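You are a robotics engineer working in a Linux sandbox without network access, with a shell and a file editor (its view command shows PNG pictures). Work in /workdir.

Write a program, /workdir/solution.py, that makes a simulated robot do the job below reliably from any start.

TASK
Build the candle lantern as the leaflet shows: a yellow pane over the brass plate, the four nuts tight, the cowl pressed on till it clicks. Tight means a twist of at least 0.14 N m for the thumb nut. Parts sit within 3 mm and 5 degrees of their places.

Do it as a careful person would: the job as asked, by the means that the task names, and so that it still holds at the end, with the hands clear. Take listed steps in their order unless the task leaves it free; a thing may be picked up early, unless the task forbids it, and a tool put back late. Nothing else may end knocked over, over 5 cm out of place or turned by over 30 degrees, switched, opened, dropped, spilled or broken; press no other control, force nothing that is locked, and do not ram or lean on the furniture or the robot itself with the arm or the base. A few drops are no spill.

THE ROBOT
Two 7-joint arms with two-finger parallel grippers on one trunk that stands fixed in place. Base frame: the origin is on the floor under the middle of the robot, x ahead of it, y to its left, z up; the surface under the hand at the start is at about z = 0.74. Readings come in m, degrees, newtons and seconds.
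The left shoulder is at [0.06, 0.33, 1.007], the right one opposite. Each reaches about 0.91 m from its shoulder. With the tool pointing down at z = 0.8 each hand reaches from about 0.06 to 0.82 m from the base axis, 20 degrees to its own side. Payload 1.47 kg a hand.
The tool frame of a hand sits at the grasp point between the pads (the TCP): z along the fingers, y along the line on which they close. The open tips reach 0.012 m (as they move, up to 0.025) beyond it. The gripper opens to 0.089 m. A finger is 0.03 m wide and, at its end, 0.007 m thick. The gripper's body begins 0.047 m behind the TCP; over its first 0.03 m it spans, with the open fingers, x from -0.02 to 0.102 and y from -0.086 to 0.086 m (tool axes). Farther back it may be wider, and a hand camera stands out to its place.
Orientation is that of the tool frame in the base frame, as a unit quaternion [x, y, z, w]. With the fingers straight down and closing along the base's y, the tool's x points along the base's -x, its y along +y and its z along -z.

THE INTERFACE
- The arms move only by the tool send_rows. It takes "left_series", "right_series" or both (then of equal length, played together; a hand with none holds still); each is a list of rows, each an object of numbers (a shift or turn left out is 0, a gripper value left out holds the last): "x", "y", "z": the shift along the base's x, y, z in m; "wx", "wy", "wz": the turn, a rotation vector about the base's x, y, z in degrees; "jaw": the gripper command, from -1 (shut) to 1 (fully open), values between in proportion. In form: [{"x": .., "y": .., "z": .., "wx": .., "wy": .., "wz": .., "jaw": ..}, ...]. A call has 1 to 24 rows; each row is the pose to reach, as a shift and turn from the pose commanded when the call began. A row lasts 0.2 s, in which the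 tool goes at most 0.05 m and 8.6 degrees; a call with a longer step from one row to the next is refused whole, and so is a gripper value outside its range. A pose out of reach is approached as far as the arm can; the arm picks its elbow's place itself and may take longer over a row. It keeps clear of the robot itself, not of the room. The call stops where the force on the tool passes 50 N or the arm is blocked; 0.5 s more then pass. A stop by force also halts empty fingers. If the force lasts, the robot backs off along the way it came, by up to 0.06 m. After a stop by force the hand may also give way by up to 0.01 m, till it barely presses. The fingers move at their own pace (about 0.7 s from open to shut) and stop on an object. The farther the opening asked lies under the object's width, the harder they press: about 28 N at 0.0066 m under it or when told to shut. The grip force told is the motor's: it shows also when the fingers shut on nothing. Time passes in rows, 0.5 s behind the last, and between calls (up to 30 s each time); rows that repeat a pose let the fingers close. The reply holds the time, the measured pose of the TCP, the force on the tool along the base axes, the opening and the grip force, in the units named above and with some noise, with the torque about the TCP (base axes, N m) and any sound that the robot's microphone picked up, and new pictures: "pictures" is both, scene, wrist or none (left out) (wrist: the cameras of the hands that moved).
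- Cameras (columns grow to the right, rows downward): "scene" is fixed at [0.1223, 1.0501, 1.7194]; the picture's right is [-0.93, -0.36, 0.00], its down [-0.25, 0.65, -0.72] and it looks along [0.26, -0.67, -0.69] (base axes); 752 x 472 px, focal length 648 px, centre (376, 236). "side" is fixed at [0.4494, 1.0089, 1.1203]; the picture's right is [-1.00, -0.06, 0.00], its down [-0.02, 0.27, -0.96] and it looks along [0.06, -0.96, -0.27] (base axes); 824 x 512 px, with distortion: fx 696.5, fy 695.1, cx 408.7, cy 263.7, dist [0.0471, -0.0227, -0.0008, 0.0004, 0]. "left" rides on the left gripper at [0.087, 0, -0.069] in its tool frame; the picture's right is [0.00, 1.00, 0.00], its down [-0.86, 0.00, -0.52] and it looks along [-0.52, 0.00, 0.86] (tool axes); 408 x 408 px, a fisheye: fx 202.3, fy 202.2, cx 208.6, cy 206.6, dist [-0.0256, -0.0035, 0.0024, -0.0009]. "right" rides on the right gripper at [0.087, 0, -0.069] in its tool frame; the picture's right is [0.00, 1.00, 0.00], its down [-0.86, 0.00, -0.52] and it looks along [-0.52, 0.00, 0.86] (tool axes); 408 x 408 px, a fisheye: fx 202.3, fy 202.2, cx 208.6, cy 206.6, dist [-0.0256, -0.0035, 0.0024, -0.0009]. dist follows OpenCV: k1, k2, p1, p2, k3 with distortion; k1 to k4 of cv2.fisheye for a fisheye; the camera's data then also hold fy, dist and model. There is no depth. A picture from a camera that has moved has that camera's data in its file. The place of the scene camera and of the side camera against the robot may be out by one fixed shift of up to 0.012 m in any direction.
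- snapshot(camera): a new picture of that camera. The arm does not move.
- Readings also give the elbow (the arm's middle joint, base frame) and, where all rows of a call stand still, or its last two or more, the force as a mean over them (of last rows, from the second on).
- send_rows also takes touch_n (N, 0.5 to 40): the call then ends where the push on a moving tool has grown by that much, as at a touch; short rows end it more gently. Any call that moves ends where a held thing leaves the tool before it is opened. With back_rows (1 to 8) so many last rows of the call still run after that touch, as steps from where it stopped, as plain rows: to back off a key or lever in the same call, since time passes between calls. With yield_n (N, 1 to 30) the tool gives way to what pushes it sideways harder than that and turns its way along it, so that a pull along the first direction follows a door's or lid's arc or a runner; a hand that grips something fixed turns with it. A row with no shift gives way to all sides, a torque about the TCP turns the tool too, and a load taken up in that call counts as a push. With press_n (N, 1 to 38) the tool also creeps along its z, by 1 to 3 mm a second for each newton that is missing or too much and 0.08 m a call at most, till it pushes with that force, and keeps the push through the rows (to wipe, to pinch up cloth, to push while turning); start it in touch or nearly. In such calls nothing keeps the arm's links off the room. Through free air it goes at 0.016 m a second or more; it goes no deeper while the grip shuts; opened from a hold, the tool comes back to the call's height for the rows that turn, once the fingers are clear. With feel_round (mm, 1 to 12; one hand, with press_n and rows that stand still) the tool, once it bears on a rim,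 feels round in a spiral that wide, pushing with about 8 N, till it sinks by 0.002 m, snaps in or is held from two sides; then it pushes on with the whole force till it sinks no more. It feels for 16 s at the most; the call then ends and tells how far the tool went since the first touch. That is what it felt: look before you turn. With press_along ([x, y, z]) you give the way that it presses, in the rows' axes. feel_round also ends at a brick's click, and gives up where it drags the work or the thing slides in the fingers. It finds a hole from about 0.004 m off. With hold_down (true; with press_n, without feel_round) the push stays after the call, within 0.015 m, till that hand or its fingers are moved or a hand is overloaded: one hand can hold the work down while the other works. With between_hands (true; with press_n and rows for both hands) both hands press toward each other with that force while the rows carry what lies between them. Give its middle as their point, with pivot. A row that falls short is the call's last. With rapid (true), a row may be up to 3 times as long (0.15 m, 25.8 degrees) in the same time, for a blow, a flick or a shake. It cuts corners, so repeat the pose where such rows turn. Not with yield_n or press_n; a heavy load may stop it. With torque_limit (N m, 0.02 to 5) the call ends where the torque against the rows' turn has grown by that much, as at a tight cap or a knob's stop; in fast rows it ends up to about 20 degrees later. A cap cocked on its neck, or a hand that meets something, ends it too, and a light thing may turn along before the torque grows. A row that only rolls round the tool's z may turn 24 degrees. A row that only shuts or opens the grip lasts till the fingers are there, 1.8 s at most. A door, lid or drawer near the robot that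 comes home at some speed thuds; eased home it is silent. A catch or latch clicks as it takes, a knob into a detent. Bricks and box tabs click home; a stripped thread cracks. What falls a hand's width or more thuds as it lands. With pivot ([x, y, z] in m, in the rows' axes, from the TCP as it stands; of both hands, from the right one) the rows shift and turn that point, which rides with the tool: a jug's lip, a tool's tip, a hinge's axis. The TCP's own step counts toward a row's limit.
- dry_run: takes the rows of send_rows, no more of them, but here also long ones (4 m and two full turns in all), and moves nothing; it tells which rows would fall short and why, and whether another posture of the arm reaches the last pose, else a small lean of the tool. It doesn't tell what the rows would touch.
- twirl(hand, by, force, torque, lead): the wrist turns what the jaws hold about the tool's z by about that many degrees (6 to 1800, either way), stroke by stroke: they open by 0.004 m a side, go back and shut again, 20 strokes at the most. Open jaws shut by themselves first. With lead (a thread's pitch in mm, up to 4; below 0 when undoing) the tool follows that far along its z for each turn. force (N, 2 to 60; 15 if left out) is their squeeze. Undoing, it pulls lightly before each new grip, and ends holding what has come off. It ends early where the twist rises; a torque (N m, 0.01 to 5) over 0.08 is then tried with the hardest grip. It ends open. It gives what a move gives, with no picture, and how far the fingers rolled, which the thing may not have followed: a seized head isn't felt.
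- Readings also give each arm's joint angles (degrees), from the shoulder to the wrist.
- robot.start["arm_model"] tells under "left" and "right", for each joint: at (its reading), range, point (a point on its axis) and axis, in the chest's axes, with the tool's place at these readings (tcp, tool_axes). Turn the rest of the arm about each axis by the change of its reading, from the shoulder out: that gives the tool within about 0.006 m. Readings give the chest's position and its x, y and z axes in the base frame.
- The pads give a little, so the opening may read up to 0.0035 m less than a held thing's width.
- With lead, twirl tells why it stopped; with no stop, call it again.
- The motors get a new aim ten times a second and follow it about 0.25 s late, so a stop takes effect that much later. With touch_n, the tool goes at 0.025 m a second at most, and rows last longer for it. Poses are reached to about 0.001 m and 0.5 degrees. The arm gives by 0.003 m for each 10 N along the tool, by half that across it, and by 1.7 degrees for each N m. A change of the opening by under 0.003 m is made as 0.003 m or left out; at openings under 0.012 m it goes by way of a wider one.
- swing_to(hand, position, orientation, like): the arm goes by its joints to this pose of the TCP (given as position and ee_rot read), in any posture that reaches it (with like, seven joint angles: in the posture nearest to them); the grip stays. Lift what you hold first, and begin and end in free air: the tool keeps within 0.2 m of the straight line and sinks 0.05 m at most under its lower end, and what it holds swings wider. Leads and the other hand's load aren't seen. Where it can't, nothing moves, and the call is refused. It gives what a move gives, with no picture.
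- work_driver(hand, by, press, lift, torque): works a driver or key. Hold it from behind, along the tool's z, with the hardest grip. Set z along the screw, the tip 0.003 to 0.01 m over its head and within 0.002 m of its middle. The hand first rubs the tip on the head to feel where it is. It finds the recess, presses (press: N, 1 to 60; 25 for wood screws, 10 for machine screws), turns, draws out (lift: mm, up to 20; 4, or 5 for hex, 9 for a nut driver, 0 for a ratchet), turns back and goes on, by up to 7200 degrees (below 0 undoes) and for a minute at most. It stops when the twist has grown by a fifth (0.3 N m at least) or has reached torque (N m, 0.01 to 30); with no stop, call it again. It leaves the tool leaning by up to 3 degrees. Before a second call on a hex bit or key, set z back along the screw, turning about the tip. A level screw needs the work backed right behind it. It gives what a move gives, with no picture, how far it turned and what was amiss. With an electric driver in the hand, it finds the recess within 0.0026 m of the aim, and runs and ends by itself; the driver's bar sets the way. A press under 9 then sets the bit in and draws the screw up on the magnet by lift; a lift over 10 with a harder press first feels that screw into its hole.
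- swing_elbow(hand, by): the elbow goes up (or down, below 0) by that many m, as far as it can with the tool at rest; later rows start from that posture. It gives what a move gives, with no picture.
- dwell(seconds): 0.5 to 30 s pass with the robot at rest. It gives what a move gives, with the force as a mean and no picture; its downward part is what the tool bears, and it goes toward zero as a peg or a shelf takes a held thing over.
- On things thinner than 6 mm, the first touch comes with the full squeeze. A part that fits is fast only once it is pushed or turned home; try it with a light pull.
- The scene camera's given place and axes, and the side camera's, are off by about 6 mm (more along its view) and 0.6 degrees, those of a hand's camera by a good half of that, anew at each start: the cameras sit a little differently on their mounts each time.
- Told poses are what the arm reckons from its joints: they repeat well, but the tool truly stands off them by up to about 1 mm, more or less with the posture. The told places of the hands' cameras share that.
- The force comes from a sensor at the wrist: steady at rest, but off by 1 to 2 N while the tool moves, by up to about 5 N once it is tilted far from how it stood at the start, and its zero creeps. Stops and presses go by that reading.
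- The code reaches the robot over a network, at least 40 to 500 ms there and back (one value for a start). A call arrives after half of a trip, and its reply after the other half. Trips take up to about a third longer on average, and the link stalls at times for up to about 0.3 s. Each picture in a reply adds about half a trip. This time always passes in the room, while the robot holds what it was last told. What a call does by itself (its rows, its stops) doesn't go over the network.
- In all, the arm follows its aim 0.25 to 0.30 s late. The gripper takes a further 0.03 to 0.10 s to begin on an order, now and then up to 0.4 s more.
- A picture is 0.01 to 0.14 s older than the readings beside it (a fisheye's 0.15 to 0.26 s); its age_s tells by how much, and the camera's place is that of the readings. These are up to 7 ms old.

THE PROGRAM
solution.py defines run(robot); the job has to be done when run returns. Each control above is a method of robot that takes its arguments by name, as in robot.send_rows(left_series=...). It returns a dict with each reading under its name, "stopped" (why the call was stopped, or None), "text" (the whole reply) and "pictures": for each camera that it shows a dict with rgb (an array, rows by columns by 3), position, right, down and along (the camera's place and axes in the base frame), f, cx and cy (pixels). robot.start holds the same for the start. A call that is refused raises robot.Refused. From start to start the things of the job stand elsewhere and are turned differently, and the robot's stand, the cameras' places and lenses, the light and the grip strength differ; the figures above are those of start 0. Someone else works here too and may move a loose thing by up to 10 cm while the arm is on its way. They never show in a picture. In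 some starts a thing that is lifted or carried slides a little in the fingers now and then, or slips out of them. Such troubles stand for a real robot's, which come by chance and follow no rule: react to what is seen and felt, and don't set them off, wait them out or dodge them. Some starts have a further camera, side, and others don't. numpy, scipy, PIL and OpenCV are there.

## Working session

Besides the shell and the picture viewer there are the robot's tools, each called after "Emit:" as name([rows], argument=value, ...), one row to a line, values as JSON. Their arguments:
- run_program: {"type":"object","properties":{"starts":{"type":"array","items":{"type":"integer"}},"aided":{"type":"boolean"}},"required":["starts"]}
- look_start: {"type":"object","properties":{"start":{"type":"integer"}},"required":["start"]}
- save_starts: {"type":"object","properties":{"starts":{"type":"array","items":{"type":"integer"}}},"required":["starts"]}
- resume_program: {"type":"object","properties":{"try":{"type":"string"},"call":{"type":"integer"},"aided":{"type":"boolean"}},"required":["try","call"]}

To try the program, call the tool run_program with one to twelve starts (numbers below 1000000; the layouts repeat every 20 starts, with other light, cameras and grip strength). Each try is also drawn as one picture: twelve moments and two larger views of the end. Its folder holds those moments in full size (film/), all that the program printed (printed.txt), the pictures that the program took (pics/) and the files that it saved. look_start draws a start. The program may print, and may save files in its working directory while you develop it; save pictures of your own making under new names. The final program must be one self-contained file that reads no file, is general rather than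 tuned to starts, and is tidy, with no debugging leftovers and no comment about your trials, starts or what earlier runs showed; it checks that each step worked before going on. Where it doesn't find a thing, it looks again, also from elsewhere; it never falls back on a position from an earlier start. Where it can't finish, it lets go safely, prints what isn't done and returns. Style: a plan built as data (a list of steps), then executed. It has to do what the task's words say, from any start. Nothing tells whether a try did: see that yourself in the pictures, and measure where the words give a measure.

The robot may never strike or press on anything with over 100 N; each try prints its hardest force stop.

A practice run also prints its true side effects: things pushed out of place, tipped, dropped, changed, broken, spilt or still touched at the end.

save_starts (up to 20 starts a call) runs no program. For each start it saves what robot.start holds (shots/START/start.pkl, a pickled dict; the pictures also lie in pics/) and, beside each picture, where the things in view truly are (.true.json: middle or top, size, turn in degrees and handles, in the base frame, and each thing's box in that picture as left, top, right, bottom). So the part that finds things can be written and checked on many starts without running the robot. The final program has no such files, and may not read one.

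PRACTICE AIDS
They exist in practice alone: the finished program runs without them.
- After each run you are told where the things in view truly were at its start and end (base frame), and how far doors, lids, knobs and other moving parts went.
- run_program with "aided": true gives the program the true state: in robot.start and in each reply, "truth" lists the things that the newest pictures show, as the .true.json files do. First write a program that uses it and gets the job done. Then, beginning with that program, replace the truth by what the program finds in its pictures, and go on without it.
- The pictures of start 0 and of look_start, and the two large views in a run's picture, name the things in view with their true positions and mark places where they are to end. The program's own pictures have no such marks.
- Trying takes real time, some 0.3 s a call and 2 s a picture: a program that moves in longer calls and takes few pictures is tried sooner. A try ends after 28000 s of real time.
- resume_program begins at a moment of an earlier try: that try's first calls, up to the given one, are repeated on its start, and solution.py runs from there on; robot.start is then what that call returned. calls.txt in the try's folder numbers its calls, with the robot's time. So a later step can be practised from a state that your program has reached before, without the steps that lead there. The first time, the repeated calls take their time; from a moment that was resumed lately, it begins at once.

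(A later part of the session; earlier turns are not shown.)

```bash
cd /workdir; sed -n 520,1040p solution.py
```

```text
    def place(self, view):
        return view.tool @ view.slack.value @ self.value if self.held else self.value


class View:
    """One picture of a hand camera, with the tool's pose and the camera's mount on it."""

    def __init__(self, picture, tool, mount, gap, load=()):
        self.rgb = np.array(picture["rgb"], np.float32)
        self.tool, self.mount, self.gap, self.load, self.tones = tool, mount, gap, list(load), {}
        self.slack = Unknown(np.eye(4), 0.4 * MM, 0.08)
        self.focal = np.array([picture["f"], picture.get("fy", picture["f"])])
        self.centre = np.array([picture["cx"], picture["cy"]])
        self.angles = np.linspace(0, 1.6, 3201)
        self.radii = self.angles * (1 + sum(k * self.angles ** (2 * i + 2) for i, k in enumerate(picture["dist"])))
        self.rgb *= self.balance()

    def balance(self):
        """The gain for each colour that gives the table its usual colour."""
        pixels = np.mgrid[8:self.rgb.shape[1]:6, 8:self.rgb.shape[0]:6].reshape(2, -1).T
        rays = self.rays(pixels)
        spots = self.eye + rays * ((TABLE_HEIGHT - self.eye[2]) / np.minimum(rays[:, 2], -1e-3))[:, None]
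        red, green, blue = (self.rgb[pixels[:, 1], pixels[:, 0]] + 1.0).T
        wood = (self.inside(pixels) & np.all((spots[:, :2] > TABLE_AREA[0]) & (spots[:, :2] < TABLE_AREA[1]), 1)
                & (abs(green / red - 0.8) < 0.11) & (abs(blue / red - 0.54) < 0.2) & (red > 90))
        if wood.sum() < 30:
            return 1.0
        wood &= red >= np.median(red[wood])
        return COLOURS[TABLE] / np.median(np.c_[red, green, blue][wood], 0)

    @property
    def camera(self):
        return self.tool @ self.slack.value @ self.mount.value

    @property
    def eye(self):
        return self.camera[:3, 3]

    def project(self, points):
        local = apply(inverse(self.camera), points)
        sideways = np.maximum(np.hypot(local[..., 0], local[..., 1]), 1e-9)
        radius = np.interp(np.arctan2(sideways, local[..., 2]), self.angles, self.radii)
        return self.centre + self.focal * local[..., :2] * (radius / sideways)[..., None]

    def rays(self, pixels):
        flat = (pixels - self.centre) / self.focal
        radius = np.maximum(np.linalg.norm(flat, axis=-1, keepdims=True), 1e-9)
        angle = np.interp(radius, self.radii, self.angles)
        return np.concatenate([flat / radius * np.sin(angle), np.cos(angle)], -1) @ self.camera[:3, :3].T

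    def inside(self, pixels, margin=5):
        size = np.array(self.rgb.shape[1::-1])
        limit = np.interp(math.radians(FIELD_OF_VIEW), self.angles, self.radii)
        return (np.all((pixels > margin) & (pixels < size - 1 - margin), -1)
                & (np.linalg.norm((pixels - self.centre) / self.focal, axis=-1) < limit))

    def colours(self, pixels, image=None, order=cv2.INTER_CUBIC):
        """The picture's values at pixels, an array of rows by columns by 2."""
        image = self.rgb if image is None else image
        return cv2.remap(image, np.ascontiguousarray(pixels, np.float32), None, order)

    def tone(self, material):
        """A picture of how well each pixel's colour suits the material, from 0 to 1."""
        if material not in self.tones:
            hsv = cv2.cvtColor(np.maximum(self.rgb, 1.0) / 255, cv2.COLOR_RGB2HSV)
            hsv[..., 0] = wrap(hsv[..., 0] - 90) + 90
            ranges = map(np.transpose, [TONES[material], *GLARES.get(material, [])])
            margin = np.max([(np.minimum(hsv - low, high - hsv) / TONE_BLUR).min(2) for low, high in ranges], 0)
            self.tones[material] = np.clip(0.5 + margin, 0, 1).astype(np.float32)
        return self.tones[material]

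    def clear(self):
        """A picture that is 1 where the camera looks past the gripper and its load."""
        height, width = self.rgb.shape[:2]
        pixels = np.mgrid[1.5:width:4, 1.5:height:4].T
        depth = cast([self.gripper(), *self.load], self.eye, self.rays(pixels.reshape(-1, 2)))[0]
        free = self.inside(pixels) & np.isinf(depth).reshape(pixels.shape[:2])
        return cv2.resize(free.astype(np.float32), (width, height))

    def gripper(self):
        return gripper_shape(self.gap), self.tool @ self.slack.value


class Edges:
    """The edge points of one body that one view shows, with the step in colour expected there."""

    def __init__(self, view, body, scene):
        self.view, self.body = view, body
        place, eye = body.place(view), view.eye
        step = 2.0 * math.dist(eye, apply(place, body.shape.corners().mean(0))) / view.focal[0]
        self.points, self.directions, labels = body.shape.edge_points(apply(inverse(place), eye), step)
        world, pixels, normals = self.locate()
        distance = np.linalg.norm(world - eye, axis=1)
        seen = view.inside(pixels) & (cast(scene, eye, (world - eye) / distance[:, None])[0] > distance - 1.2 * MM)
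        probes = pixels[seen, None] + np.array([-2.2, -0.5, 0.5, 2.2])[:, None] * normals[seen, None]
        _, material, face = cast(scene, eye, view.rays(probes.reshape(-1, 2)))
        material, face = material.reshape(-1, 4), (face + 200 * material).reshape(-1, 4)
        plain = (material[:, 0] == material[:, 1]) & (material[:, 2] == material[:, 3])
        border = material[:, 1] != material[:, 2]
        crease = (face[:, 0] == face[:, 1]) & (face[:, 2] == face[:, 3]) & (face[:, 1] != face[:, 2])
        keep = plain & (border | crease) & (material != ROBOT).all(1)
        self.points, self.directions = self.points[seen][keep], self.directions[seen][keep]
        self.border = border[keep]
        labels = labels[seen][keep]
        self.weight = 1.0 / (POINT_NOISE ** 2 + EDGE_NOISE ** 2 * np.bincount(labels)[labels])
        self.materials = material[keep, 1:3]

    def locate(self):
        place = self.body.place(self.view)
        world = apply(place, self.points)
        pixels = self.view.project(world)
        along = unit(self.view.project(world + 1e-4 * self.directions @ place[:3, :3].T) - pixels)
        return world, pixels, np.c_[-along[:, 1], along[:, 0]]

    def strengths(self, pixels, normals, offsets):
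        """How much the picture looks like the expected edge at these offsets (px) across it."""
        line = pixels[:, None] + offsets[:, None] * normals[:, None]
        rise = self.view.colours(line + 0.6 * normals[:, None]) - self.view.colours(line - 0.6 * normals[:, None])
        size = np.linalg.norm(rise, axis=2)
        before, after = (np.where((material == TABLE)[:, None, None], self.view.colours(line + side * normals[:, None]),
                                  COLOURS[material][:, None]) for material, side in zip(self.materials.T, (-2.0, 2.0)))
        agreeing = (rise * unit(after - before)).sum(2)
        return np.where(self.border[:, None], 0.7 * np.maximum(agreeing, 0.0) + 0.3 * size, size)

    def measure(self, reach):
        """Look up to reach pixels across each edge point for the edge in the picture."""
        _, pixels, self.normals = self.locate()
        offsets = np.arange(-reach - 0.5, reach + 0.51, 0.5)
        strength = self.strengths(pixels, self.normals, offsets)
        inner = strength[:, 1:-1]
        peaks = (inner >= strength[:, :-2]) & (inner > strength[:, 2:])
        rating = peaks * inner * np.exp(-0.5 * (offsets[1:-1] / reach) ** 2)
        best, rows = rating.argmax(1) + 1, np.arange(len(pixels))
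        before, peak, after = (strength[rows, best + i] for i in (-1, 0, 1))
        fine = np.clip(0.5 * (after - before) / np.maximum(2 * peak - before - after, 1e-6), -0.5, 0.5)
        self.found = pixels + (offsets[best] + 0.5 * fine)[:, None] * self.normals
        clarity = np.clip((peak - 5.0) / 25.0, 0.0, 1.0) * (rating.max(1) > 0)
        self.trust = clarity * np.where(self.border, 1.0, 0.3)

    def linearise(self):
        """The misfits (px), and how they change with a step of the body, the tool and the mount."""
        view = self.view
        world = apply(self.body.place(view), self.points)
        pixels = view.project(world)
        misfit = ((self.found - pixels) * self.normals).sum(1)
        slope = np.stack([((view.project(world + 1e-5 * axis) - pixels) * self.normals).sum(1) * 1e5
                          for axis in np.eye(3)], 1)

        def through(frame):
            local = slope @ frame[:3, :3]
            return np.c_[local, np.cross(apply(inverse(frame), world), local)]

        terms = [(self.body, through(self.body.place(view))), (view.mount, -through(view.camera))]
        if not self.body.held:
            terms.append((view.slack, -through(view.tool @ view.slack.value)))
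        return misfit, terms


def edges_of(view, bodies, others=()):
    scene = [(body.shape, body.place(view)) for body in bodies] + list(others) + [view.gripper()]
    return [edges for edges in (Edges(view, body, scene) for body in bodies) if len(edges.points)]


def likeness(view, body, others):
    """The body's edges that the picture shows just where they would be, less those that it does not."""
    edges = Edges(view, body, [(body.shape, body.place(view)), view.gripper(), *others])
    if not len(edges.points):
        return 0.0
    _, pixels, normals = edges.locate()
    strength = edges.strengths(pixels, normals, np.array([-0.7, 0.0, 0.7])).max(1)
    return float(edges.weight @ (np.clip((strength - 3.0) / 20.0, 0.0, 1.0) - 0.4)) * EDGE_NOISE ** 2


def fit(sights, extra=(), others=(), reaches=(4.0, 2.5, 1.5, 1.0)):
    """Move the bodies of sights, a list of (view, bodies), and the extra unknowns to fit the pictures."""
    bodies = list(dict.fromkeys(body for _, seen in sights for body in seen))
    unknowns = bodies + list(extra)
    slot = {unknown: slice(6 * i, 6 * i + 6) for i, unknown in enumerate(unknowns)}
    for reach in reaches:
        groups = [edges for view, seen in sights for edges in edges_of(view, seen, others)]
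        for edges in groups:
            edges.measure(reach)
        for scale in (0.7 * reach, 0.45 * reach, 0.35 * reach):
            matrix, pull = np.zeros((6 * len(unknowns),) * 2), np.zeros(6 * len(unknowns))
            for unknown, where in slot.items():
                matrix[where, where] = unknown.weight
                pull[where] = -unknown.weight @ offset_from(unknown.prior, unknown.value)
            for edges in groups:
                misfit, terms = edges.linearise()
                weight = edges.weight * edges.trust / (1 + (misfit / scale) ** 2)
                terms = [(slot[unknown], jacobian) for unknown, jacobian in terms if unknown in slot]
                for where, jacobian in terms:
                    pull[where] += jacobian.T @ (weight * misfit)
                    for where_too, jacobian_too in terms:
                        matrix[where, where_too] += jacobian.T @ (weight[:, None] * jacobian_too)
            step = np.linalg.solve(matrix, pull)
            for unknown, where in slot.items():
                unknown.value = nudged(unknown.value, step[where])
    for body in bodies:
        found = [((np.abs(edges.linearise()[0]) < 0.8) & (edges.trust > 0.15))[edges.border]
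                 for edges in groups if edges.body is body]
        found = np.concatenate(found + [np.zeros(0)])
        body.support = float(found.sum() / max(len(found), 1))


# ---------------------------------------------------------------------------
# Finding parts anywhere on the table
# ---------------------------------------------------------------------------

CELL = 2.5 * MM
SEARCH_AREA, LEAFLET_AREA = ((0.14, -0.58), (0.84, 0.68)), ((0.45, -0.5), (1.0, 0.65))
LEVEL = (0.1, 0.1)
LIKELY, SURE = 0.2, 0.55     # agreement of a fitted part with the pictures


class Part(Body):
    def __init__(self, kind, value):
        self.kind, self.rating = kind, 0.0
        super().__init__(kind.shape, value, MM, 1.0)
        self.views = []         # the pictures in which it was last found
        self.grasp = None       # its pose in the tool frame as it was picked up
        self.seat = None        # its pose in the base's frame, once it is on the lantern
        self.fast = False       # screwed tight or clicked home
        self.cloud = kind.shape.edge_points(np.zeros(3), 4 * MM)[0]

    def expect(self, shift, angle, axes=np.eye(4)):
        super().expect(shift, angle, axes)
        self.weight[5, 5] += 0.0 if self.kind.period else 1e8      # the turn of a round part does not show

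    def rest(self, shift, yaw, sink=0.2 * MM):
        """Expect it where it is thought to rest, within these spreads."""
        self.expect((shift, shift, sink), (*LEVEL, yaw), inverse(self.value))

    @property
    def top(self):
        return apply(self.value, self.shape.corners())[:, 2].max()

    @property
    def middle(self):
        return apply(self.value, self.kind.centre)

    @property
    def astray(self):
        """Whether it is anything but upright on the table or in its rack."""
        height = self.value[2, 3] - TABLE_HEIGHT
        return tilt_of(self.value) > 2.5 or min(abs(height), abs(height - self.kind.stand)) > 2.5 * MM

    def overlaps(self, parts):
        gaps = (a.shape.distance(apply(inverse(a.value) @ b.value, b.cloud))
                for other in parts if other.kind not in RACKS for a, b in ((self, other), (other, self)))
        return any(gap.min() < -2 * MM or np.mean(gap < 6 * MM) > 0.35 for gap in gaps)


def scene_of(parts):
    return [(part.shape, part.value) for part in parts]


def evidence(views, material, area, level):
    """A grid over the area, and how sure the views are that at this level a cell lies in a thing of this material."""
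    (x0, y0), (x1, y1) = area
    cells = np.moveaxis(np.mgrid[x0:x1:CELL, y0:y1:CELL], 0, -1)
    points, total, weights = np.dstack([cells, np.full(cells.shape[:2], level)]), 0.0, 1e-3
    for view in views:
        pixels = view.project(points)
        weight = view.colours(pixels, view.clear, cv2.INTER_LINEAR) * (0.3 / np.linalg.norm(points - view.eye, axis=-1)) ** 2
        total += weight * view.colours(pixels, view.tone(material) - 2.0 * (material != TABLE) * view.tone(TABLE), cv2.INTER_LINEAR)
        weights += weight
    return cells, np.clip(total / (weights + 0.05), 0.0, 1.0).astype(np.float32)


def find_table(views):
    """The part of the search area that is table: it ends at the table's near edge and at its right edge."""
    cells, layer = evidence(views, TABLE, SEARCH_AREA, TABLE_HEIGHT)
    x, y = cells[:, 0, 0], cells[0, :, 1]
    near = x[np.argmax(layer[:, np.abs(y + 0.05) < 0.35].mean(1) > 0.4)]
    return (near, y[np.argmax(layer[(near < x) & (x < 0.75)].mean(0) > 0.4)]), SEARCH_AREA[1]


def find_leaflet(views):
    """The leaflet, by the near edge of the largest white patch; as a list that is empty if there is none."""
    cells, layer = evidence(views, PAPER, LEAFLET_AREA, TABLE_HEIGHT + LEAFLET.level)
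    white = layer > 0.25
    labels = ndimage.label(ndimage.binary_dilation(white, iterations=3))[0] * white
    patch = cells[labels == 1 + np.bincount(labels.ravel(), minlength=2)[1:].argmax()]
    if len(patch) * CELL ** 2 < 0.005:
        return []
    edges = []
    for yaw in range(-40, 41):
        back, along = (patch @ pose(yaw=yaw)[:2, :2]).T
        along = along[back < back.min() + 0.03]
        edges.append((np.sum(back < back.min() + 0.01), pose(yaw=yaw) @ pose(back.min(), (along.min() + along.max()) / 2, TABLE_HEIGHT)))
    return [Part(LEAFLET, max(edges, key=lambda edge: edge[0])[1])]


def stencil(shape, place, level):
    """Weights that favour the shape's section at a level, and count against its surroundings."""
    radius = math.ceil(np.hypot(*apply(place, shape.corners())[:, :2].T).max() / CELL) + 5
    cells = np.mgrid[-radius:radius + 1, -radius:radius + 1].reshape(2, -1).T * CELL
    inner = shape.distance(apply(inverse(place), np.c_[cells, np.full(len(cells), level)])).reshape(2 * radius + 1, -1) < MM
    rim = ndimage.binary_dilation(inner, iterations=4) & ~ndimage.binary_dilation(inner)
    return (inner / inner.sum() - rim / rim.sum()).astype(np.float32)


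def candidates(views, kind, height, area):
    """Scores and poses, the best first, for a part of this kind that stands at this height."""
    cells, layer = evidence(views, kind.colour, area, height + kind.level)
    period = 90 if kind is POST else kind.period or 1
    yaws = np.arange(-period / 2, period / 2, min(6.0, 0.3 / np.abs(kind.shape.corners()[:, :2]).max()))
    best, best_yaw = np.zeros_like(layer), np.zeros_like(layer)
    for yaw in yaws:
        score = cv2.filter2D(layer, -1, stencil(kind.shape, pose(yaw=yaw), kind.level), borderType=cv2.BORDER_CONSTANT)
        best, best_yaw = np.maximum(best, score), np.where(score > best, yaw, best_yaw)
    found = []
    while best.max() > 0.12 and len(found) < 40:
        cell = np.unravel_index(best.argmax(), best.shape)
        found.append((float(best[cell]), pose(*cells[cell], height, best_yaw[cell])))
        best[np.linalg.norm(cells - cells[cell], axis=-1) < 16 * MM] = 0
    return found


def pixels_over(view, points, counts=(30, 30)):
    """A grid of pixels, so many columns and rows, over the picture of points."""
    lines = [np.linspace(values.min(), values.max(), count) for values, count in zip(view.project(points).T, counts)]
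    return np.stack(np.meshgrid(*lines), -1).reshape(-1, 2)


def tones_on(view, part, others, pixels):
    """How well those of pixels that should show the part's colour do so."""
    rays = view.rays(pixels)
    depth, material, _ = cast([(part.shape, part.place(view))], view.eye, rays)
    seen = view.inside(pixels) & (material == part.kind.colour) & (depth < cast([view.gripper(), *others], view.eye, rays)[0])
    return view.colours(pixels[None], view.tone(part.kind.colour), cv2.INTER_LINEAR)[0, seen]


def cover(views, part, others):
    """The share of the pixels where the part should be that have its colour."""
    tones = [tones_on(view, part, others, pixels_over(view, apply(part.place(view), part.shape.corners()))) for view in views]
    return float(np.concatenate([[0.5], *tones]).mean())


def best_views(views, part, count=4):
    """The nearest of the views that show the part's place."""
    showing = [view for view in views if view.colours(view.project(part.middle)[None, None], view.clear)[0, 0] > 0.5]
    return sorted(showing, key=lambda view: math.dist(view.eye, part.middle))[:count]


def polish(views, part, others, spread=5 * MM):
    """Fit a roughly placed part to the pictures; returns how well it agrees with them, from 0 to 1."""
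    part.views, views, start, results = views, best_views(views, part), part.value, []
    starts = [start]
    if part.kind is POST and not part.astray:       # it may stand in its rack or beside it
        starts = [at_height(start @ pose(yaw=yaw), TABLE_HEIGHT + z) for yaw in (0, 30, -30) for z in (POST.stand, 0.0)]
    for part.value in starts:
        part.rest(spread, 15)
        fit([(view, [part]) for view in views], (), others, (6.0, 4.0, 2.5, 1.5))
        results.append((part.support, part.value))
    part.support, part.value = max(results, key=lambda result: result[0])
    return part.support * cover(views, part, others)


def recognise(views, kind, known, count):
    """Up to count upright parts of this kind that the views show, apart from the known ones."""
    others, found, doubtful = scene_of(known), [], []
    for score, place in candidates(views, kind, TABLE_HEIGHT + kind.stand, SEARCH_AREA):
        part = Part(kind, place)
        if len(found) < count and len(doubtful) < 8 and not part.overlaps(known + found):
            part.rating = polish(views, part, others) * min(1.0, score / 0.5)
            (found if part.rating > SURE and not part.overlaps(known + found) else doubtful).append(part)
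    for part in sorted(doubtful, key=lambda part: -part.rating):
        if len(found) < count and part.rating > LIKELY and not part.overlaps(known + found):
            found.append(part)
    return found


def marks(views, part, others, patch, normal):
    """How far the middle of a patch stands out from its two flanks, on the sides towards +x, +y, -x and -y.

    The patch has rows of three points on the +x side. Also returns how well each side was seen.
    """
    contrasts, weights = np.zeros((2, 4, len(views)))
    for side, (index, view) in itertools.product(range(4), enumerate(views)):
        face = part.value @ pose(yaw=SIDES[side])
        points = apply(face, patch)
        pixels, rays = view.project(points), (points - view.eye).reshape(-1, 3)
        distance = np.linalg.norm(rays, axis=1)
        seen = cast([view.gripper(), *others], view.eye, unit(rays))[0] > distance
        seen = (seen.reshape(-1, 3) & view.inside(pixels)).all(1)
        facing = -unit(rays[1]) @ face[:3, :3] @ normal
        if facing > 0.15 and seen.any():
            light = np.log(view.colours(pixels)[seen].sum(2).clip(1))
            contrasts[side, index] = np.median(np.median(np.c_[light[:, 1:2] - light[:, ::2], np.zeros(len(light))], 1))
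            weights[side, index] = seen.mean() * facing ** 2 * (0.3 / distance.mean()) ** 4
    return contrasts, weights


def groove_scores(views, post, others):
    """For each quarter turn of the post, how strongly the pictures show its grooves there."""
    flanks = (-5.5 * MM, 0, 5.5 * MM)
    patches = [([[(9.5 * MM, y, z * MM) for y in flanks] for z in range(20, 86, 8)], (1, 0, 0)),
               ([[(7.5 * MM, y, POST_LENGTH) for y in flanks]], UP)]
    contrasts, weights = np.concatenate([marks(views, post, others, *patch) for patch in patches], 2)
    sides = ((np.minimum(np.abs(contrasts), 0.25) - 0.06) * weights).sum(1)
    return sides + np.roll(sides, -1)


def plate_scores(views, base, others):
    """For each side of the base, how strongly the pictures show the brass plate there (below 0: not there)."""
    patch = [[(HALF + MM, (y + flank) * MM, z * MM) for flank in (-32, 0, 32)] for y in (-10, 0, 10) for z in (6, 9)]
    contrasts, weights = marks(views, base, [*others, (base.shape, base.value)], patch, (1, 0, 0))
    return ((np.clip(contrasts, 0, 0.4) - 0.15) * weights).sum(1)


# ---------------------------------------------------------------------------
# Finding a part that has fallen, whichever way it lies
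# ---------------------------------------------------------------------------

ALIKE = [(WOOD, HOLE, COPPER), (BRASS, YELLOW, THREAD), (GREY, TIN), (BLACK, HOLE), (WAX,), (TEAL,)]


class Clues:
    """How much each pixel of a view speaks for a missing part, given the things that are known."""

    def __init__(self, view, colour, scene, table):
        size = view.rgb.shape[1::-1]
        pixels = np.mgrid[0.5:size[0]:2, 0.5:size[1]:2].T
        rays = view.rays(pixels)
        depth, material, _ = (layer.reshape(rays.shape[:2]) for layer in cast(scene, view.eye, rays.reshape(-1, 3)))
        spots = view.eye[:2] + rays[..., :2] * (TABLE_HEIGHT - view.eye[2]) / np.minimum(rays[..., 2:], -1e-3)
        beyond = ~np.all((spots > table[0]) & (spots < table[1]), -1) & np.isinf(depth)
        alike = [PAPER, *(other for group in ALIKE if colour in group for other in group)]
        explained = cv2.resize(ndimage.binary_dilation(np.isin(material, alike) | beyond).astype(np.float32), size)
        tone = view.tone(colour)
        self.view, self.gain = view, view.clear * (tone * (1.0 - 0.9 * explained) - (1.0 - tone) * (0.4 + 0.6 * view.tone(TABLE)))
        self.depth = cv2.resize(np.minimum(depth, 9.0).astype(np.float32), size, interpolation=cv2.INTER_NEAREST)

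    def at(self, points):
        """The gain at points (rows by columns by 3), which is 0 where they are hidden."""
        pixels = self.view.project(points)
        free = np.linalg.norm(points - self.view.eye, axis=-1) < self.view.colours(pixels, self.depth, cv2.INTER_NEAREST) + 2 * MM
        return self.view.colours(pixels, self.gain, cv2.INTER_LINEAR) * free


def outline_scores(clues, kind, rotations, centres):
    """For each pose of the part, the gain that its picture takes in."""
    points, normals = kind.shape.surface
    points, normals = (points - kind.centre) @ rotations.transpose(0, 2, 1) + centres[:, None], normals @ rotations.transpose(0, 2, 1)
    total = 0.0
    for clue in clues:
        rays = clue.view.eye - points
        total += (clue.at(points) * np.maximum((normals * unit(rays)).sum(-1), 0.0) / np.maximum((rays ** 2).sum(-1), 0.12 ** 2)).mean(1)
    return total


def rough_poses(clues, kind, area):
    """Poses that suit the clues, the best first: a random search that keeps one for each direction of the part's axis."""
    (x0, y0), (x1, y1) = area
    cells = np.moveaxis(np.mgrid[x0:x1:2 * CELL, y0:y1:2 * CELL, TABLE_HEIGHT + CELL:TABLE_HEIGHT + 0.15:2 * CELL], 0, -1)
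    cells = cells.reshape(len(cells), -1, 3)
    odds = np.maximum(sum(clue.at(cells) for clue in clues).ravel(), 0.0) ** 6 + 1e-12
    random, points = np.random.default_rng(0), kind.shape.surface[0] - kind.centre
    rotations = Rotation.random(2000, random).as_matrix()
    centres = random.choice(cells.reshape(-1, 3), 2000, p=odds / odds.sum()) - (rotations @ random.choice(points, 2000)[..., None])[..., 0]
    corners, radius = kind.shape.corners() - kind.centre, np.linalg.norm(points, axis=1).max()
    for size in np.geomspace(0.4, 0.03, 24):
        centres[:, 2] = np.maximum(centres[:, 2], TABLE_HEIGHT - (rotations[:, 2] @ corners.T).min(1))
        scores = outline_scores(clues, kind, rotations, centres)
        order = np.argsort(-scores)
        best = order[np.sort(np.unique(np.round(1.4 * rotations[order, :, 2]) @ [1, 3, 9], return_index=True)[1])]
        found = [(scores[i], compose(rotations[i], centres[i]) @ pose(*-kind.centre)) for i in best]
        parents = np.r_[best, np.repeat(best, 8), np.repeat(best[:8], 24)]
        steps = random.normal(0, size, (len(parents), 6)) * (random.random((len(parents), 6)) < 0.5)
        steps[:len(best)] = 0
        rotations = Rotation.from_rotvec(steps[:, 3:]).as_matrix() @ rotations[parents]
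        centres = centres[parents] + 0.5 * radius * steps[:, :3]
    return found


def laid(kind, place, scene):
    """The nearest pose in which the part lies square on what is under it."""
    centre, up = apply(place, kind.centre), place[2, :3]
    across = unit(up * [1, 1, 0]) if not kind.period else np.eye(3)[np.abs(up[:2]).argmax()] * np.sign(up)
    axis = UP * np.sign(up[2]) if abs(up[2]) > 0.7 else across
    place = place @ compose(Rotation.align_vectors([up], [axis])[0].as_matrix(), 0.0)
    place = shifted(place, *(centre - apply(place, kind.centre)))
    floor = max(TABLE_HEIGHT, centre[2] - cast(scene, centre, -UP[None])[0][0])
    return shifted(place, z=floor - apply(place, kind.shape.corners())[:, 2].min())


def steady(part, scene):
    """Whether the part's middle is over the places where it touches the table and other things."""
    points = apply(part.value, np.vstack([part.cloud, part.shape.surface[0]]))
    gaps = np.min([points[:, 2] - TABLE_HEIGHT, *(shape.distance(apply(inverse(place), points)) for shape, place in scene)], 0)
    touching = points[gaps < max(gaps.min(), 0.0) + 1.5 * MM, :2].astype(np.float32)
    return gaps.min() < 3 * MM and cv2.pointPolygonTest(cv2.convexHull(touching), tuple(part.middle[:2]), True) > -1.5 * MM


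def hunt(views, kind, known, area, table, hints=()):
    """The part of this kind that best explains what the known things do not, with a rating from 0 to 1."""
    scene = scene_of(known)
    clues = [Clues(view, kind.colour, scene, table) for view in views]
    poses = rough_poses(clues, kind, area)
    plain = sum(0.25 / math.dist(view.eye, poses[0][1][:3, 3]) ** 2 for view in views)      # the score of a part in full view
    best, centre, yaw = max(poses[0][0], 1.0), apply(poses[0][1], kind.centre), yaw_of(poses[0][1])
    leaning = [*hints, *(place for score, place in poses[:8] if score > 0.6 * best)]
    square = [laid(kind, place, scene) for place in [*leaning, downward(*centre, yaw) @ pose(*-kind.centre)]]
    found = []
    for starts, odds in ((leaning, 0.9), (square, 0.96), ([pose(*centre[:2], TABLE_HEIGHT + kind.stand, yaw)], 1.0)):
        for part in (Part(kind, place) for place in starts):
            part.expect(3 * MM, 8) if starts is leaning else part.rest(3 * MM, 10)
            part.views = best_views(views, part, 6)
            fit([(view, [part]) for view in part.views], (), scene, (4.0, 2.5, 1.5, 1.0))
            share = outline_scores(clues, kind, part.value[None, :3, :3], part.middle[None])[0] / best
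            buried = sum(np.mean(shape.distance(apply(inverse(place) @ part.value, kind.shape.surface[0])) < -3 * MM) for shape, place in scene)
            part.rating = odds * part.support * np.clip(share, 0.0, 1.0) ** 0.4 * min(1.0, 10 * best / plain) * max(0.0, 1 - 3 * buried)
            found.append(part)
    part = max(found, key=lambda part: part.rating * (1.0 if steady(part, scene) else 0.8))
    part.value = min((part.value @ flip for flip in kind.flips), key=tilt_of)
    if not kind.period and 10 < tilt_of(part.value) < 170:      # its x axis is to point up
        part.value = part.value @ pose(yaw=math.degrees(math.atan2(part.value[2, 1], part.value[2, 0])))
```

```bash
cd /workdir; sed -n 1040,1540p solution.py
```

```text
        part.value = part.value @ pose(yaw=math.degrees(math.atan2(part.value[2, 1], part.value[2, 0])))
    return part


# ---------------------------------------------------------------------------
# A hand: its moves, its fingers and its camera
# ---------------------------------------------------------------------------

OPEN, TOUCH = 0.089, 3.5
WRIST_HEIGHT, WRIST_OFFSET = 0.247, 0.076
EASY_REACH, FULL_REACH, NEAR_REACH = 0.625, 0.643, 0.17
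OTHER_ARM = 0.27        # how near a hand can come to the other arm's shoulder, seen from above
OWN_COLUMN = 0.215      # how near the wrist can come to its own shoulder, on a level with it, unless the elbow swings out
ROLL_LIMIT = 155.0
MOUNT = pose(0.0867, 0, -0.069) @ turn([0, -31.14, 0]) @ pose(yaw=90)


def jaw_for(width):
    return min(1.0, 2 * width / OPEN - 1)


class Trouble(Exception):
    """A step did not work; it may be tried again."""


class Lost(Trouble):
    """A part is not where it was thought to be; spot is where to look for it first."""

    def __init__(self, message, part=None, spot=None):
        super().__init__(message)
        self.part, self.spot = part, part.middle if part and spot is None else spot


class OutOfReach(Trouble):
    """The arm falls short of a pose."""


class Hand:
    def __init__(self, robot, name):
        self.robot, self.name = robot, name
        self.side = 1 if name == "left" else -1
        start = robot.start
        self.shoulder = np.add(start["chest position"], start["arm_model"][name]["point"][0])
        self.mount = Unknown(MOUNT, 4 * MM, 0.4)
        self.held, self.span, self.heard = None, 0.0, ""       # span is the width of what it holds
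        self.read(start)

    def read(self, reply):
        def reading(key):
            return reply[f"{self.name}_{key}"]

        self.tool = compose(Rotation.from_quat(reading("ee_rot")).as_matrix(), reading("position"))
        self.aim = self.tool
        self.gap, self.joints, self.elbow = reading("finger_gap"), reading("joint angles"), np.array(reading("elbow"))
        self.force, self.torque = np.array(reading("contact_force")), np.array(reading("wrist_torque"))
        self.reply, self.stopped = reply, reply["stopped"]
        self.heard += str(reply.get("heard", ""))
        if self.held and (self.gap < 0.5 * self.span or "left the tool" in (self.stopped or "")):
            part, self.held = self.held, None
            raise Lost(f"the {part.kind.name} slipped out of the fingers", part, self.tool[:3, 3])

    @property
    def wrist(self):
        """The last joint's angle, which grows as the hand turns anticlockwise."""
        return self.side * self.joints[6]

    def look(self):
        picture = self.robot.snapshot(camera=self.name)["pictures"][self.name]
        axes = Rotation.from_matrix(np.c_[picture["right"], picture["down"], picture["along"]]).as_matrix()
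        self.tool = compose(axes @ MOUNT[:3, :3].T, self.tool[:3, 3])
        load = [(self.held.shape, self.tool @ self.held.value)] if self.held else []
        return View(picture, self.tool, self.mount, self.gap, load)

    def hanging(self, tool=None):
        """How far the fingertips or what they hold reach below the TCP."""
        up = (self.tool if tool is None else tool)[2, :3]
        points = gripper_shape(0.02).corners()
        if self.held:
            points = np.vstack([points, apply(self.held.value, self.held.shape.corners())])
        return -(points @ up).min()

    def bearing(self, tool):
        return math.degrees(math.atan2(tool[1, 3] - self.shoulder[1], tool[0, 3] - self.shoulder[0]))

    def roll(self, tool):
        """The last joint's angle from the middle of its range, with the arm in one upright plane."""
        return wrap(yaw_of(tool) - self.bearing(tool) + 180.0)

    def stretch(self, tool):
        """The distance from the shoulder to the wrist."""
        flange = tool[:3, 3] - WRIST_HEIGHT * tool[:3, 2] - self.shoulder
        outward = flange - tool[:3, 2] * (flange @ tool[:3, 2])
        return float(np.linalg.norm(flange - WRIST_OFFSET * unit(outward)))

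    def reaches(self, tool, limit=FULL_REACH):
        free = tool[0, 3] > NEAR_REACH and math.dist(tool[:2, 3], self.shoulder[:2] * [1, -1]) > OTHER_ARM
        cramped = np.linalg.norm((drawn_back(tool, WRIST_HEIGHT)[:3, 3] - self.shoulder) * [1, 1, 2]) < OWN_COLUMN
        return free and not cramped and self.stretch(tool) < limit and abs(self.roll(tool)) < ROLL_LIMIT

    def within_reach(self, tool):
        """The pose, drawn towards the shoulder if it is too far out."""
        return shifted(tool, *(1.1 * max(0.0, self.stretch(tool) - EASY_REACH) * unit(self.shoulder - tool[:3, 3])[:2]))

    def send(self, path, jaw=None, **options):
        """One call through the poses of path. Rows count from the commanded pose, so that is kept track of."""
        rows = []
        for goal in path:
            row = dict(zip(("x", "y", "z", "wx", "wy", "wz"), np.concatenate(difference(goal, self.aim)).tolist()))
            rows.append(row if jaw is None else dict(row, jaw=jaw))
        self.read(self.robot.send_rows(**{self.name + "_series": rows}, **options))
        goal = at_height(path[-1], self.tool[2, 3]) if self.stopped and "touch_n" in options else path[-1]
        shift, rotation = difference(self.tool, goal)
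        if "press_n" not in options and np.linalg.norm(shift) < 2 * MM and np.linalg.norm(rotation) < 1.0:
            self.aim = compose(turn(0.15 * rotation)[:3, :3] @ goal[:3, :3], goal[:3, 3] + 0.15 * shift)

    def line(self, start, goal, pace):
        """Poses from start to goal, turning the way that keeps the last joint off its ends."""
        begin = self.bearing(start) - 180.0 + self.wrist + wrap(self.roll(start) - self.wrist)
        end = self.bearing(goal) - 180.0 + self.roll(goal)
        if abs(wrap(end - begin)) < 3.0:
            end = begin + wrap(end - begin)
        first, last = (pose(yaw=-yaw) @ compose(tool[:3, :3], 0.0) for yaw, tool in ((begin, start), (end, goal)))
        lean, shift = difference(last, first)[1], goal[:3, 3] - start[:3, 3]
        count = max(1, math.ceil(max(np.linalg.norm(shift) / pace, math.hypot(end - begin, *lean) / 8.0)))
        return [pose(*(start[:3, 3] + share * shift), begin + share * (end - begin)) @ turn(share * lean) @ first
                for share in np.arange(1, count + 1) / count]

    def move(self, goal, pace=0.04, jaw=None, aloft=False):
        """Go straight to goal through free air and come to rest there; aloft says that there is room all round."""
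        for attempt in range(10):
            if attempt == 7 and aloft:
                self.swing(goal)
            path = self.line(self.aim, goal, pace)
            self.send(path[:12] + path[-1:] * (len(path) <= 12), jaw)
            stopped = self.stopped
            if stopped or len(path) > 4 or abs(self.elbow[1]) > 0.5:
                self.mend_posture(aloft and not stopped)
            if stopped:
                raise Trouble(f"the {self.name} hand was {stopped}")
            shift, rotation = difference(goal, self.tool)
            if np.linalg.norm(shift) < 2.5 * MM and np.linalg.norm(rotation) < 1.2:
                return
        raise OutOfReach(f"the {self.name} hand does not get to {np.round(goal[:3, 3], 3)}")

    def swing(self, goal):
        """Go to goal by the joints if there is a way, ending with the elbow up."""
        posture = [-self.side * self.bearing(goal), 5.0, 0.0, 110.0, 0.0, 65.0, self.side * self.roll(goal)]
        orientation = Rotation.from_matrix(goal[:3, :3]).as_quat().tolist()
        with contextlib.suppress(self.robot.Refused):
            self.read(self.robot.swing_to(hand=self.name, position=goal[:3, 3].tolist(), orientation=orientation, like=posture))

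    def mend_posture(self, aloft):
        """Bring the elbow back up when it has wandered to one side, and the upper arm back when it has rolled round."""
        aside = pose(yaw=self.bearing(self.tool))[:3, 1] @ (self.elbow - self.shoulder)
        if abs(aside) > 0.06 and abs(self.joints[2]) < 75:
            with contextlib.suppress(self.robot.Refused):
                self.read(self.robot.swing_elbow(hand=self.name, by=0.2))
        if aloft and (abs(self.joints[2]) > 40 or self.joints[3] < 10) and lean_of(self.aim) < 30:
            self.send([shifted(self.aim, z=0.03)] * 2)
            self.swing(self.aim)

    def open(self, width=OPEN):
        self.send([self.aim], jaw=jaw_for(width))

    def shut(self):
        self.send([self.aim] * 2, jaw=-1.0)

    def twist(self, angle, pace, **options):
        """Roll about the tool's axis, clockwise as seen from behind."""
        count = max(1, math.ceil(abs(angle) / pace))
        self.send([self.aim @ pose(yaw=angle * row / count) for row in range(1, count + 1)], **options)

    def feel(self, radius):
        """Press lightly and feel round for a hole; returns how far the hand sank from the first touch."""
        self.send([self.aim] * 2, press_n=5, feel_round=radius / MM)
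        return -self.reply.get(f"the {self.name} tool went since the first touch", [0, 0, 0])[2]

    def settle(self, goal, points):
        """Come to rest at goal so that points of the tool frame are well over where they belong.

        Each approach ends with another small error, so it is repeated until the error is small enough.
        """
        for attempt in range(16):
            misses = (apply(self.tool, points) - apply(goal, points))[:, :2]
            if np.linalg.norm(misses, axis=1).max() < (0.25 + 0.025 * attempt) * MM:
                break
            twisted = (np.linalg.norm(misses - misses.mean(0), axis=1).max() > 0.2 * MM
                       or np.linalg.norm(difference(goal, self.tool)[1]) > 0.45)
            centred = goal[:3, 3] + (goal[:3, :3] - self.tool[:3, :3]) @ points.mean(0)
            aim = goal if twisted else compose(self.aim[:3, :3], centred)
            self.send([shifted(aim, z=0.01) @ pose(yaw=2.0 * twisted), aim, aim])

    def creep(self, path, touch):
        """Follow the path until a touch."""
        for first in range(0, len(path), 23):
            self.send(path[first:first + 23] + path[-1:] * (len(path) <= first + 23), touch_n=touch)
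            if self.stopped:
                return

    def advance(self, goal, pace):
        """Go to goal along the fingers, until a touch; returns by how much the hand falls short."""
        self.creep(self.line(self.aim, goal, pace), TOUCH)
        return (inverse(self.tool) @ goal)[2, 3]

    def lower(self, legs, touch):
        """Go straight down until a touch; legs lists (height of the TCP to reach, length of a row)."""
        heights = [self.aim[2, 3]]
        for height, pace in legs:
            if height < heights[-1]:
                heights += list(np.linspace(heights[-1], height, math.ceil((heights[-1] - height) / pace) + 1)[1:])
        self.creep([at_height(self.aim, height) for height in heights[1:] or heights], touch)


# ---------------------------------------------------------------------------
# The bench: what is where, moving over it, and looking
# ---------------------------------------------------------------------------

PARK = (0.28, 0.5, 1.05)
SURVEY = {"left": [(0.36, 0.44, -45), (0.54, 0.42, -135), (0.54, 0.20, 135), (0.36, 0.24, 45)],
          "right": [(0.36, -0.38, 45), (0.54, -0.36, 135), (0.54, -0.14, -135), (0.36, -0.12, -45)]}
SURVEY_HEIGHT = 1.0
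KIT = (BASE, FRAME, HOOD, CANDLE, POST, TEAL_PANE, YELLOW_PANE, DISH, COWL, NUT)


def area_around(point, radius):
    middle = np.clip(point[:2], *SEARCH_AREA)
    return np.clip(middle - radius, *SEARCH_AREA), np.clip(middle + radius, *SEARCH_AREA)


class Bench:
    def __init__(self, robot):
        self.robot = robot
        self.hands = [Hand(robot, "left"), Hand(robot, "right")]
        self.parts, self.base = [], None
        self.table = SEARCH_AREA
        self.field = None       # an outline round the kit as it was laid out

    def standing(self, *without):
        return [part for part in self.parts if not part.held and part not in without]

    def lantern(self):
        return [part for part in self.parts if part.seat is not None]

    def loose(self, *kinds):
        return [part for part in self.standing() if part.kind in kinds and part.seat is None]

    def scene(self, *without):
        return scene_of(self.standing(*without))

    # Moving

    def clearance(self, tool, gap, *without):
        """The room between the gripper and the table or the things on it, up to 30 mm."""
        gripper = gripper_shape(gap)
        corners = apply(tool, gripper.corners())
        room = [0.03, 20 * (corners[:, 2].min() - TABLE_HEIGHT)]
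        for part in self.standing(*without):
            if min(room) < 0:
                break
            if part.kind is LEAFLET:
                room.append(part.shape.distance(apply(inverse(part.value), corners)).min() - 8 * MM)
            elif apart(part.value, tool) < 0.35:
                local = apply(inverse(tool) @ part.value, part.cloud)
                room.append(gripper.distance(local[np.hypot(local[:, 0], local[:, 1]) < 0.14]).min(initial=1.0))
                if corners[:, 2].min() < part.top and room[-1] < 0.07:
                    room.append(part.shape.distance(apply(inverse(part.value), corners)).min())
        return min(room)

    def travel_height(self, below=0.025):
        """The height of the TCP at which what hangs this far below it clears everything."""
        tops = [part.top for part in self.standing() if part.kind is not LEAFLET]
        return max(tops + [TABLE_HEIGHT + 0.1]) + 0.03 + below

    def cost(self, hand, tool, gap, below, *without):
        """How awkward it is to come down to this pose, at the last along the fingers; infinite if it cannot be done."""
        near = drawn_back(tool, 0.05)
        above = at_height(near, max(tool[2, 3], self.travel_height(below)))
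        if not (hand.reaches(tool) and hand.reaches(above)):
            return math.inf
        room = math.inf
        for stage in (tool, near, above):
            room = min(room, self.clearance(stage, gap, *without))
            if room < 0.6 * MM:
                return math.inf
        roll = abs(hand.roll(tool)) / 120
        return 0.01 / room + 0.2 * roll + roll ** 4 + max(0.0, hand.stretch(above) - 0.6) / 0.02 + lean_of(tool) / 10

    def other(self, hand):
        return self.hands[hand is self.hands[0]]

    def rise(self, hand):
        height = self.travel_height(hand.hanging())
        if hand.tool[2, 3] < height - 3 * MM:
            hand.move(at_height(hand.aim, height))

    def travel(self, hand, goal, jaw=None):
        """Bring the hand to where it is over goal and clear of everything, with the other hand out of the way."""
        self.park(self.other(hand))
        self.cross(hand, at_height(goal, max(self.travel_height(hand.hanging(goal)), goal[2, 3])), jaw)

    def cross(self, hand, goal, jaw=None):
        """Go over everything to goal. A hand that leans far is only turned while upright, or its wrist would flip."""
        self.rise(hand)
        if lean_of(hand.aim) > 30 and abs(wrap(yaw_of(goal) - yaw_of(hand.aim))) > 10:
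            hand.move(hand.within_reach(unleaned(hand.aim)))
        if lean_of(goal) > 30 and abs(wrap(yaw_of(goal) - yaw_of(hand.aim))) > 10:
            hand.move(hand.within_reach(unleaned(goal)), jaw=jaw, aloft=True)
        hand.move(goal, jaw=jaw, aloft=True)

    def park(self, hand):
        goal = downward(PARK[0], hand.side * PARK[1], PARK[2], 180)
        if apart(hand.tool, goal) > 0.02:
            self.cross(hand, goal)

    # Looking

    def survey(self):
        """Pictures of the whole table, from both hands."""
        views = []
        for hand in self.hands:
            for x, y, yaw in SURVEY[hand.name]:
                self.travel(hand, downward(x, y, SURVEY_HEIGHT, yaw), jaw=1.0)
                views.append(hand.look())
        return views

    def look_from(self, spot, bearing, distance):
        """A picture of spot from this side of it, as a list that is empty if no hand gets there."""
        eye = spot[:2] + distance * pose(yaw=bearing)[:2, 0]
        hands = [hand for hand in self.hands if hand.held] or sorted(self.hands, key=lambda hand: math.dist(hand.tool[:2, 3], eye))
        for hand, swivel in itertools.product(hands, (0, 35, -35)):
            tool = downward(*eye, self.travel_height(hand.hanging()), bearing + 180 + swivel) @ pose(-MOUNT[0, 3])
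            if hand.reaches(tool, EASY_REACH) and math.dist(tool[:2, 3], hand.shoulder[:2]) > 0.2 and self.clearance(tool, OPEN) > 0.02:
                with contextlib.suppress(OutOfReach):
                    self.travel(hand, tool, None if hand.held else 1.0)
                    return [hand.look()]
        return []

    def look_around(self, spot, distance=0.14, first=180):
        """Pictures of spot from all sides, or from where the hands are if they get to none."""
        views = [view for bearing in SIDES for view in self.look_from(spot, first + bearing, distance)]
        return views or [hand.look() for hand in self.hands]

    def refine(self, views, parts, extra=(), reaches=(5.0, 3.0, 1.5, 1.0)):
        unknowns = [view.slack for view in views] + list(extra)
        fit([(view, parts) for view in views], unknowns, self.scene(*parts), reaches)

    def find_kit(self):
        """Find every part, and with their help how the cameras sit on the hands."""
        for hand in reversed(self.hands):
            hand.swing(downward(0.36, hand.side * 0.44, PARK[2], 180))
        views, mounts = self.survey(), [hand.mount for hand in self.hands]
        self.parts = find_leaflet(views)
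        large = []
        for kind in KIT[:4]:
            likely = (Part(kind, place) for _, place in candidates(views, kind, TABLE_HEIGHT, SEARCH_AREA))
            large += itertools.islice((part for part in likely if not part.overlaps(self.parts + large)), 1)
        for part in large:
            part.rest(4 * MM, 5)
        self.refine(views, large, mounts, (8.0, 6.0, 4.0, 2.5, 1.5))
        self.find_missing(views)
        for part in self.loose(*KIT):
            part.rest(4 * MM, 5)
        self.refine(views, self.loose(*KIT), mounts, (3.0, 1.5, 1.0))
        self.parts, self.table = find_leaflet(views) + self.loose(*KIT), find_table(views)
        for bearing in (180, 270, 0, 90):
            if self.missing():
                views = views + [view for y in (0.4, 0.05, -0.3) for view in self.look_from(np.array([0.46, y]), bearing, 0.12)]
                self.find_missing(views)
        if self.missing():
            raise Trouble("not found: " + ", ".join(kind.name for kind in self.missing()))
        self.place_racks()
        corners = np.vstack([apply(part.value, part.shape.corners()) for part in self.parts if part.kind is not LEAFLET])
        self.field = cv2.convexHull(corners[:, :2].astype(np.float32))
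        for post in self.loose(POST):
            self.find_grooves(views, post)

    def missing(self):
        """The kind of each part that is not accounted for."""
        return [kind for kind in KIT for _ in range(kind.count - sum(part.kind is kind for part in self.parts))]

    def find_missing(self, views):
        for kind in dict.fromkeys(self.missing()):
            self.parts += recognise(views, kind, self.standing(), self.missing().count(kind))

    def place_racks(self):
        """The racks are under the posts and the panes."""
        for rack, kinds, across in ((POST_RACK, (POST,), 0), (PANE_RACK, PANES, 90)):
            spots = np.array([part.value[:2, 3] for part in self.loose(*kinds)])
            along = np.linalg.svd(spots - spots.mean(0))[2][0]
            yaw = math.degrees(math.atan2(along[1], along[0])) + across
            self.parts.append(Part(rack, pose(*spots.mean(0), TABLE_HEIGHT, yaw)))

    def find_grooves(self, views, post):
        """Turn the post's frame to where the pictures show its grooves; returns how clearly they do."""
        scores = groove_scores(views, post, self.scene(post))
        post.value = post.value @ pose(yaw=SIDES[scores.argmax()])
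        return np.diff(np.sort(scores))[-1]

    def find_plate(self, views):
        """Turn the base's frame so that the brass plate is on its -y side, or opposite, which serves as well."""
        tried = set()
        while True:
            scores = plate_scores(views, self.base, self.scene(self.base))
            on_x, on_y = scores[::2].max(), scores[1::2].max()
            if abs(on_x - on_y) > 0.02 and (max(on_x, on_y) > 0.015 or min(on_x, on_y) < -0.015):
                break
            if len(tried) == 4:
                raise Trouble("the brass plate is not to be seen")
            side = max(set(range(4)) - tried, key=lambda side: scores[side])
            tried.add(side)
            views = views + self.look_from(self.base.middle, yaw_of(self.base.value) + SIDES[side], HALF + 0.14)
        if on_x > on_y:
            self.move_lantern(self.base.value @ pose(yaw=90))

    def move_lantern(self, place):
        for part in self.lantern():
            part.value = place @ part.seat

    def sight_lantern(self, views):
        """Follow the lantern as a whole, then let each of its parts settle; returns whether it is there."""
        parts, back = self.lantern(), inverse(self.base.value)
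        shape = Shape()
        for part in parts:
            shape.add(part.shape, back @ part.value)
        level = pose(*self.base.value[:2, 3], TABLE_HEIGHT, yaw_of(self.base.value))
        whole = Body(shape, level, (3 * MM, 3 * MM, 0.2 * MM), (*LEVEL, 3))
        others, slacks = self.scene(*parts) + views[-1].load, [view.slack for view in views]
        fit([(view, [whole]) for view in views], slacks, others, (6.0, 4.0, 2.5, 1.5))
        if whole.support < 0.5:
            return False
        for part in parts:
            part.value = whole.value @ part.seat
            play, tilt, twist = (0.05, 0.02, 0.05) if part is self.base else (0.5, 0.35, 1.5) if part.kind is POST else (0.7, 0.05, 0.7)
            part.expect(np.array([play, play, 0.3]) * MM, (tilt, tilt, twist))
        fit([(view, parts) for view in views], slacks, others, (2.0, 1.5, 1.0))
        return True

    def seek_lantern(self):
        """Find the lantern again after it has been moved."""
        slab = next((part for part in self.lantern() if part.kind is FRAME), self.base)
        for distance in (0.14, 0.22):
            old, views = self.base.value, self.look_around(self.base.middle, distance)
            area = area_around(self.base.middle, distance + 0.1)
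            for _, place in candidates(views, slab.kind, TABLE_HEIGHT + slab.seat[2, 3], area)[:4]:
                yaw = yaw_of(old) + wrap(yaw_of(place) - yaw_of(old), 90)
                self.move_lantern(pose(*place[:2, 3], TABLE_HEIGHT, yaw))
                if self.sight_lantern(views):
                    return
            self.move_lantern(old)
        raise Trouble("the lantern is not to be found")

    def review(self, views, area):
        """Bring what is known about the things in the area up to date, and forget those that are no longer there."""
        def shown(part):
            return np.all((area[0] < part.middle[:2]) & (part.middle[:2] < area[1])) and len(best_views(views, part)) > 1

        if self.base and shown(self.base) and not self.sight_lantern(views):
            self.seek_lantern()
        for part in filter(shown, self.loose(*KIT)):
            if polish(views, part, self.scene(part), 3 * MM) < LIKELY or part.support < 0.4:
                self.parts.remove(part)

    def seek(self, spot):
        """Look round spot, and then over the whole table, until every part is accounted for."""
        for area in ([] if spot is None else [area_around(spot, 0.2)]) + [self.table]:
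            views = self.survey() if area is self.table else self.look_around(spot)
            self.review(views, area)
            for kind in self.missing():
                part = hunt(views, kind, self.standing(), area, self.table)
                if part.rating > 0.1:
                    closer = part.views[:4] + self.look_around(part.middle, 0.11, 135)
                    part = hunt(closer, kind, self.standing(), area_around(part.middle, 0.1), self.table, [part.value])
                    self.parts += [part] if part.rating > 0.38 else []
            for post in self.loose(POST):
                self.find_grooves(post.views, post)
            if not self.missing():
                return


# ---------------------------------------------------------------------------
# Handling the parts
# ---------------------------------------------------------------------------

MEETING = np.array([0.43, -0.1, 0.98])      # where one hand gives a part to the other
STROKE = 150.0          # how far the wrist rolls to either side of its middle
PITCH = 0.8 * MM
TWIST = 0.145           # N m: a nut that holds this much at rest is tight
HOLD = 7.0              # N: the push that keeps the lantern from turning with a nut


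def tactics(kind):
    """For each attempt at fitting a part: where to set it down (mm, mm, degrees from the aim), and whether to feel round."""
    if kind in PANES:
        return [([(0, 0, 0), (0, 0.7, 0), (0, -0.7, 0), (0, 0, 1), (0, 0, -1), (2, 0, 0), (-2, 0, 0)], False)] * 2
    near, wide = ([(0, 0, 0)] + [(x, y, 0) for x, y in polygon(radius, sides=6)[[3, 0, 2, 5, 4, 1]]] for radius in (0.8, 1.4))
    feeling = (near[:2], True)
    if kind in (POST, HOOD):
        return [feeling] * 4
    return [feeling] * (kind is COWL) + [(near, False), (wide, False), feeling, feeling]
```

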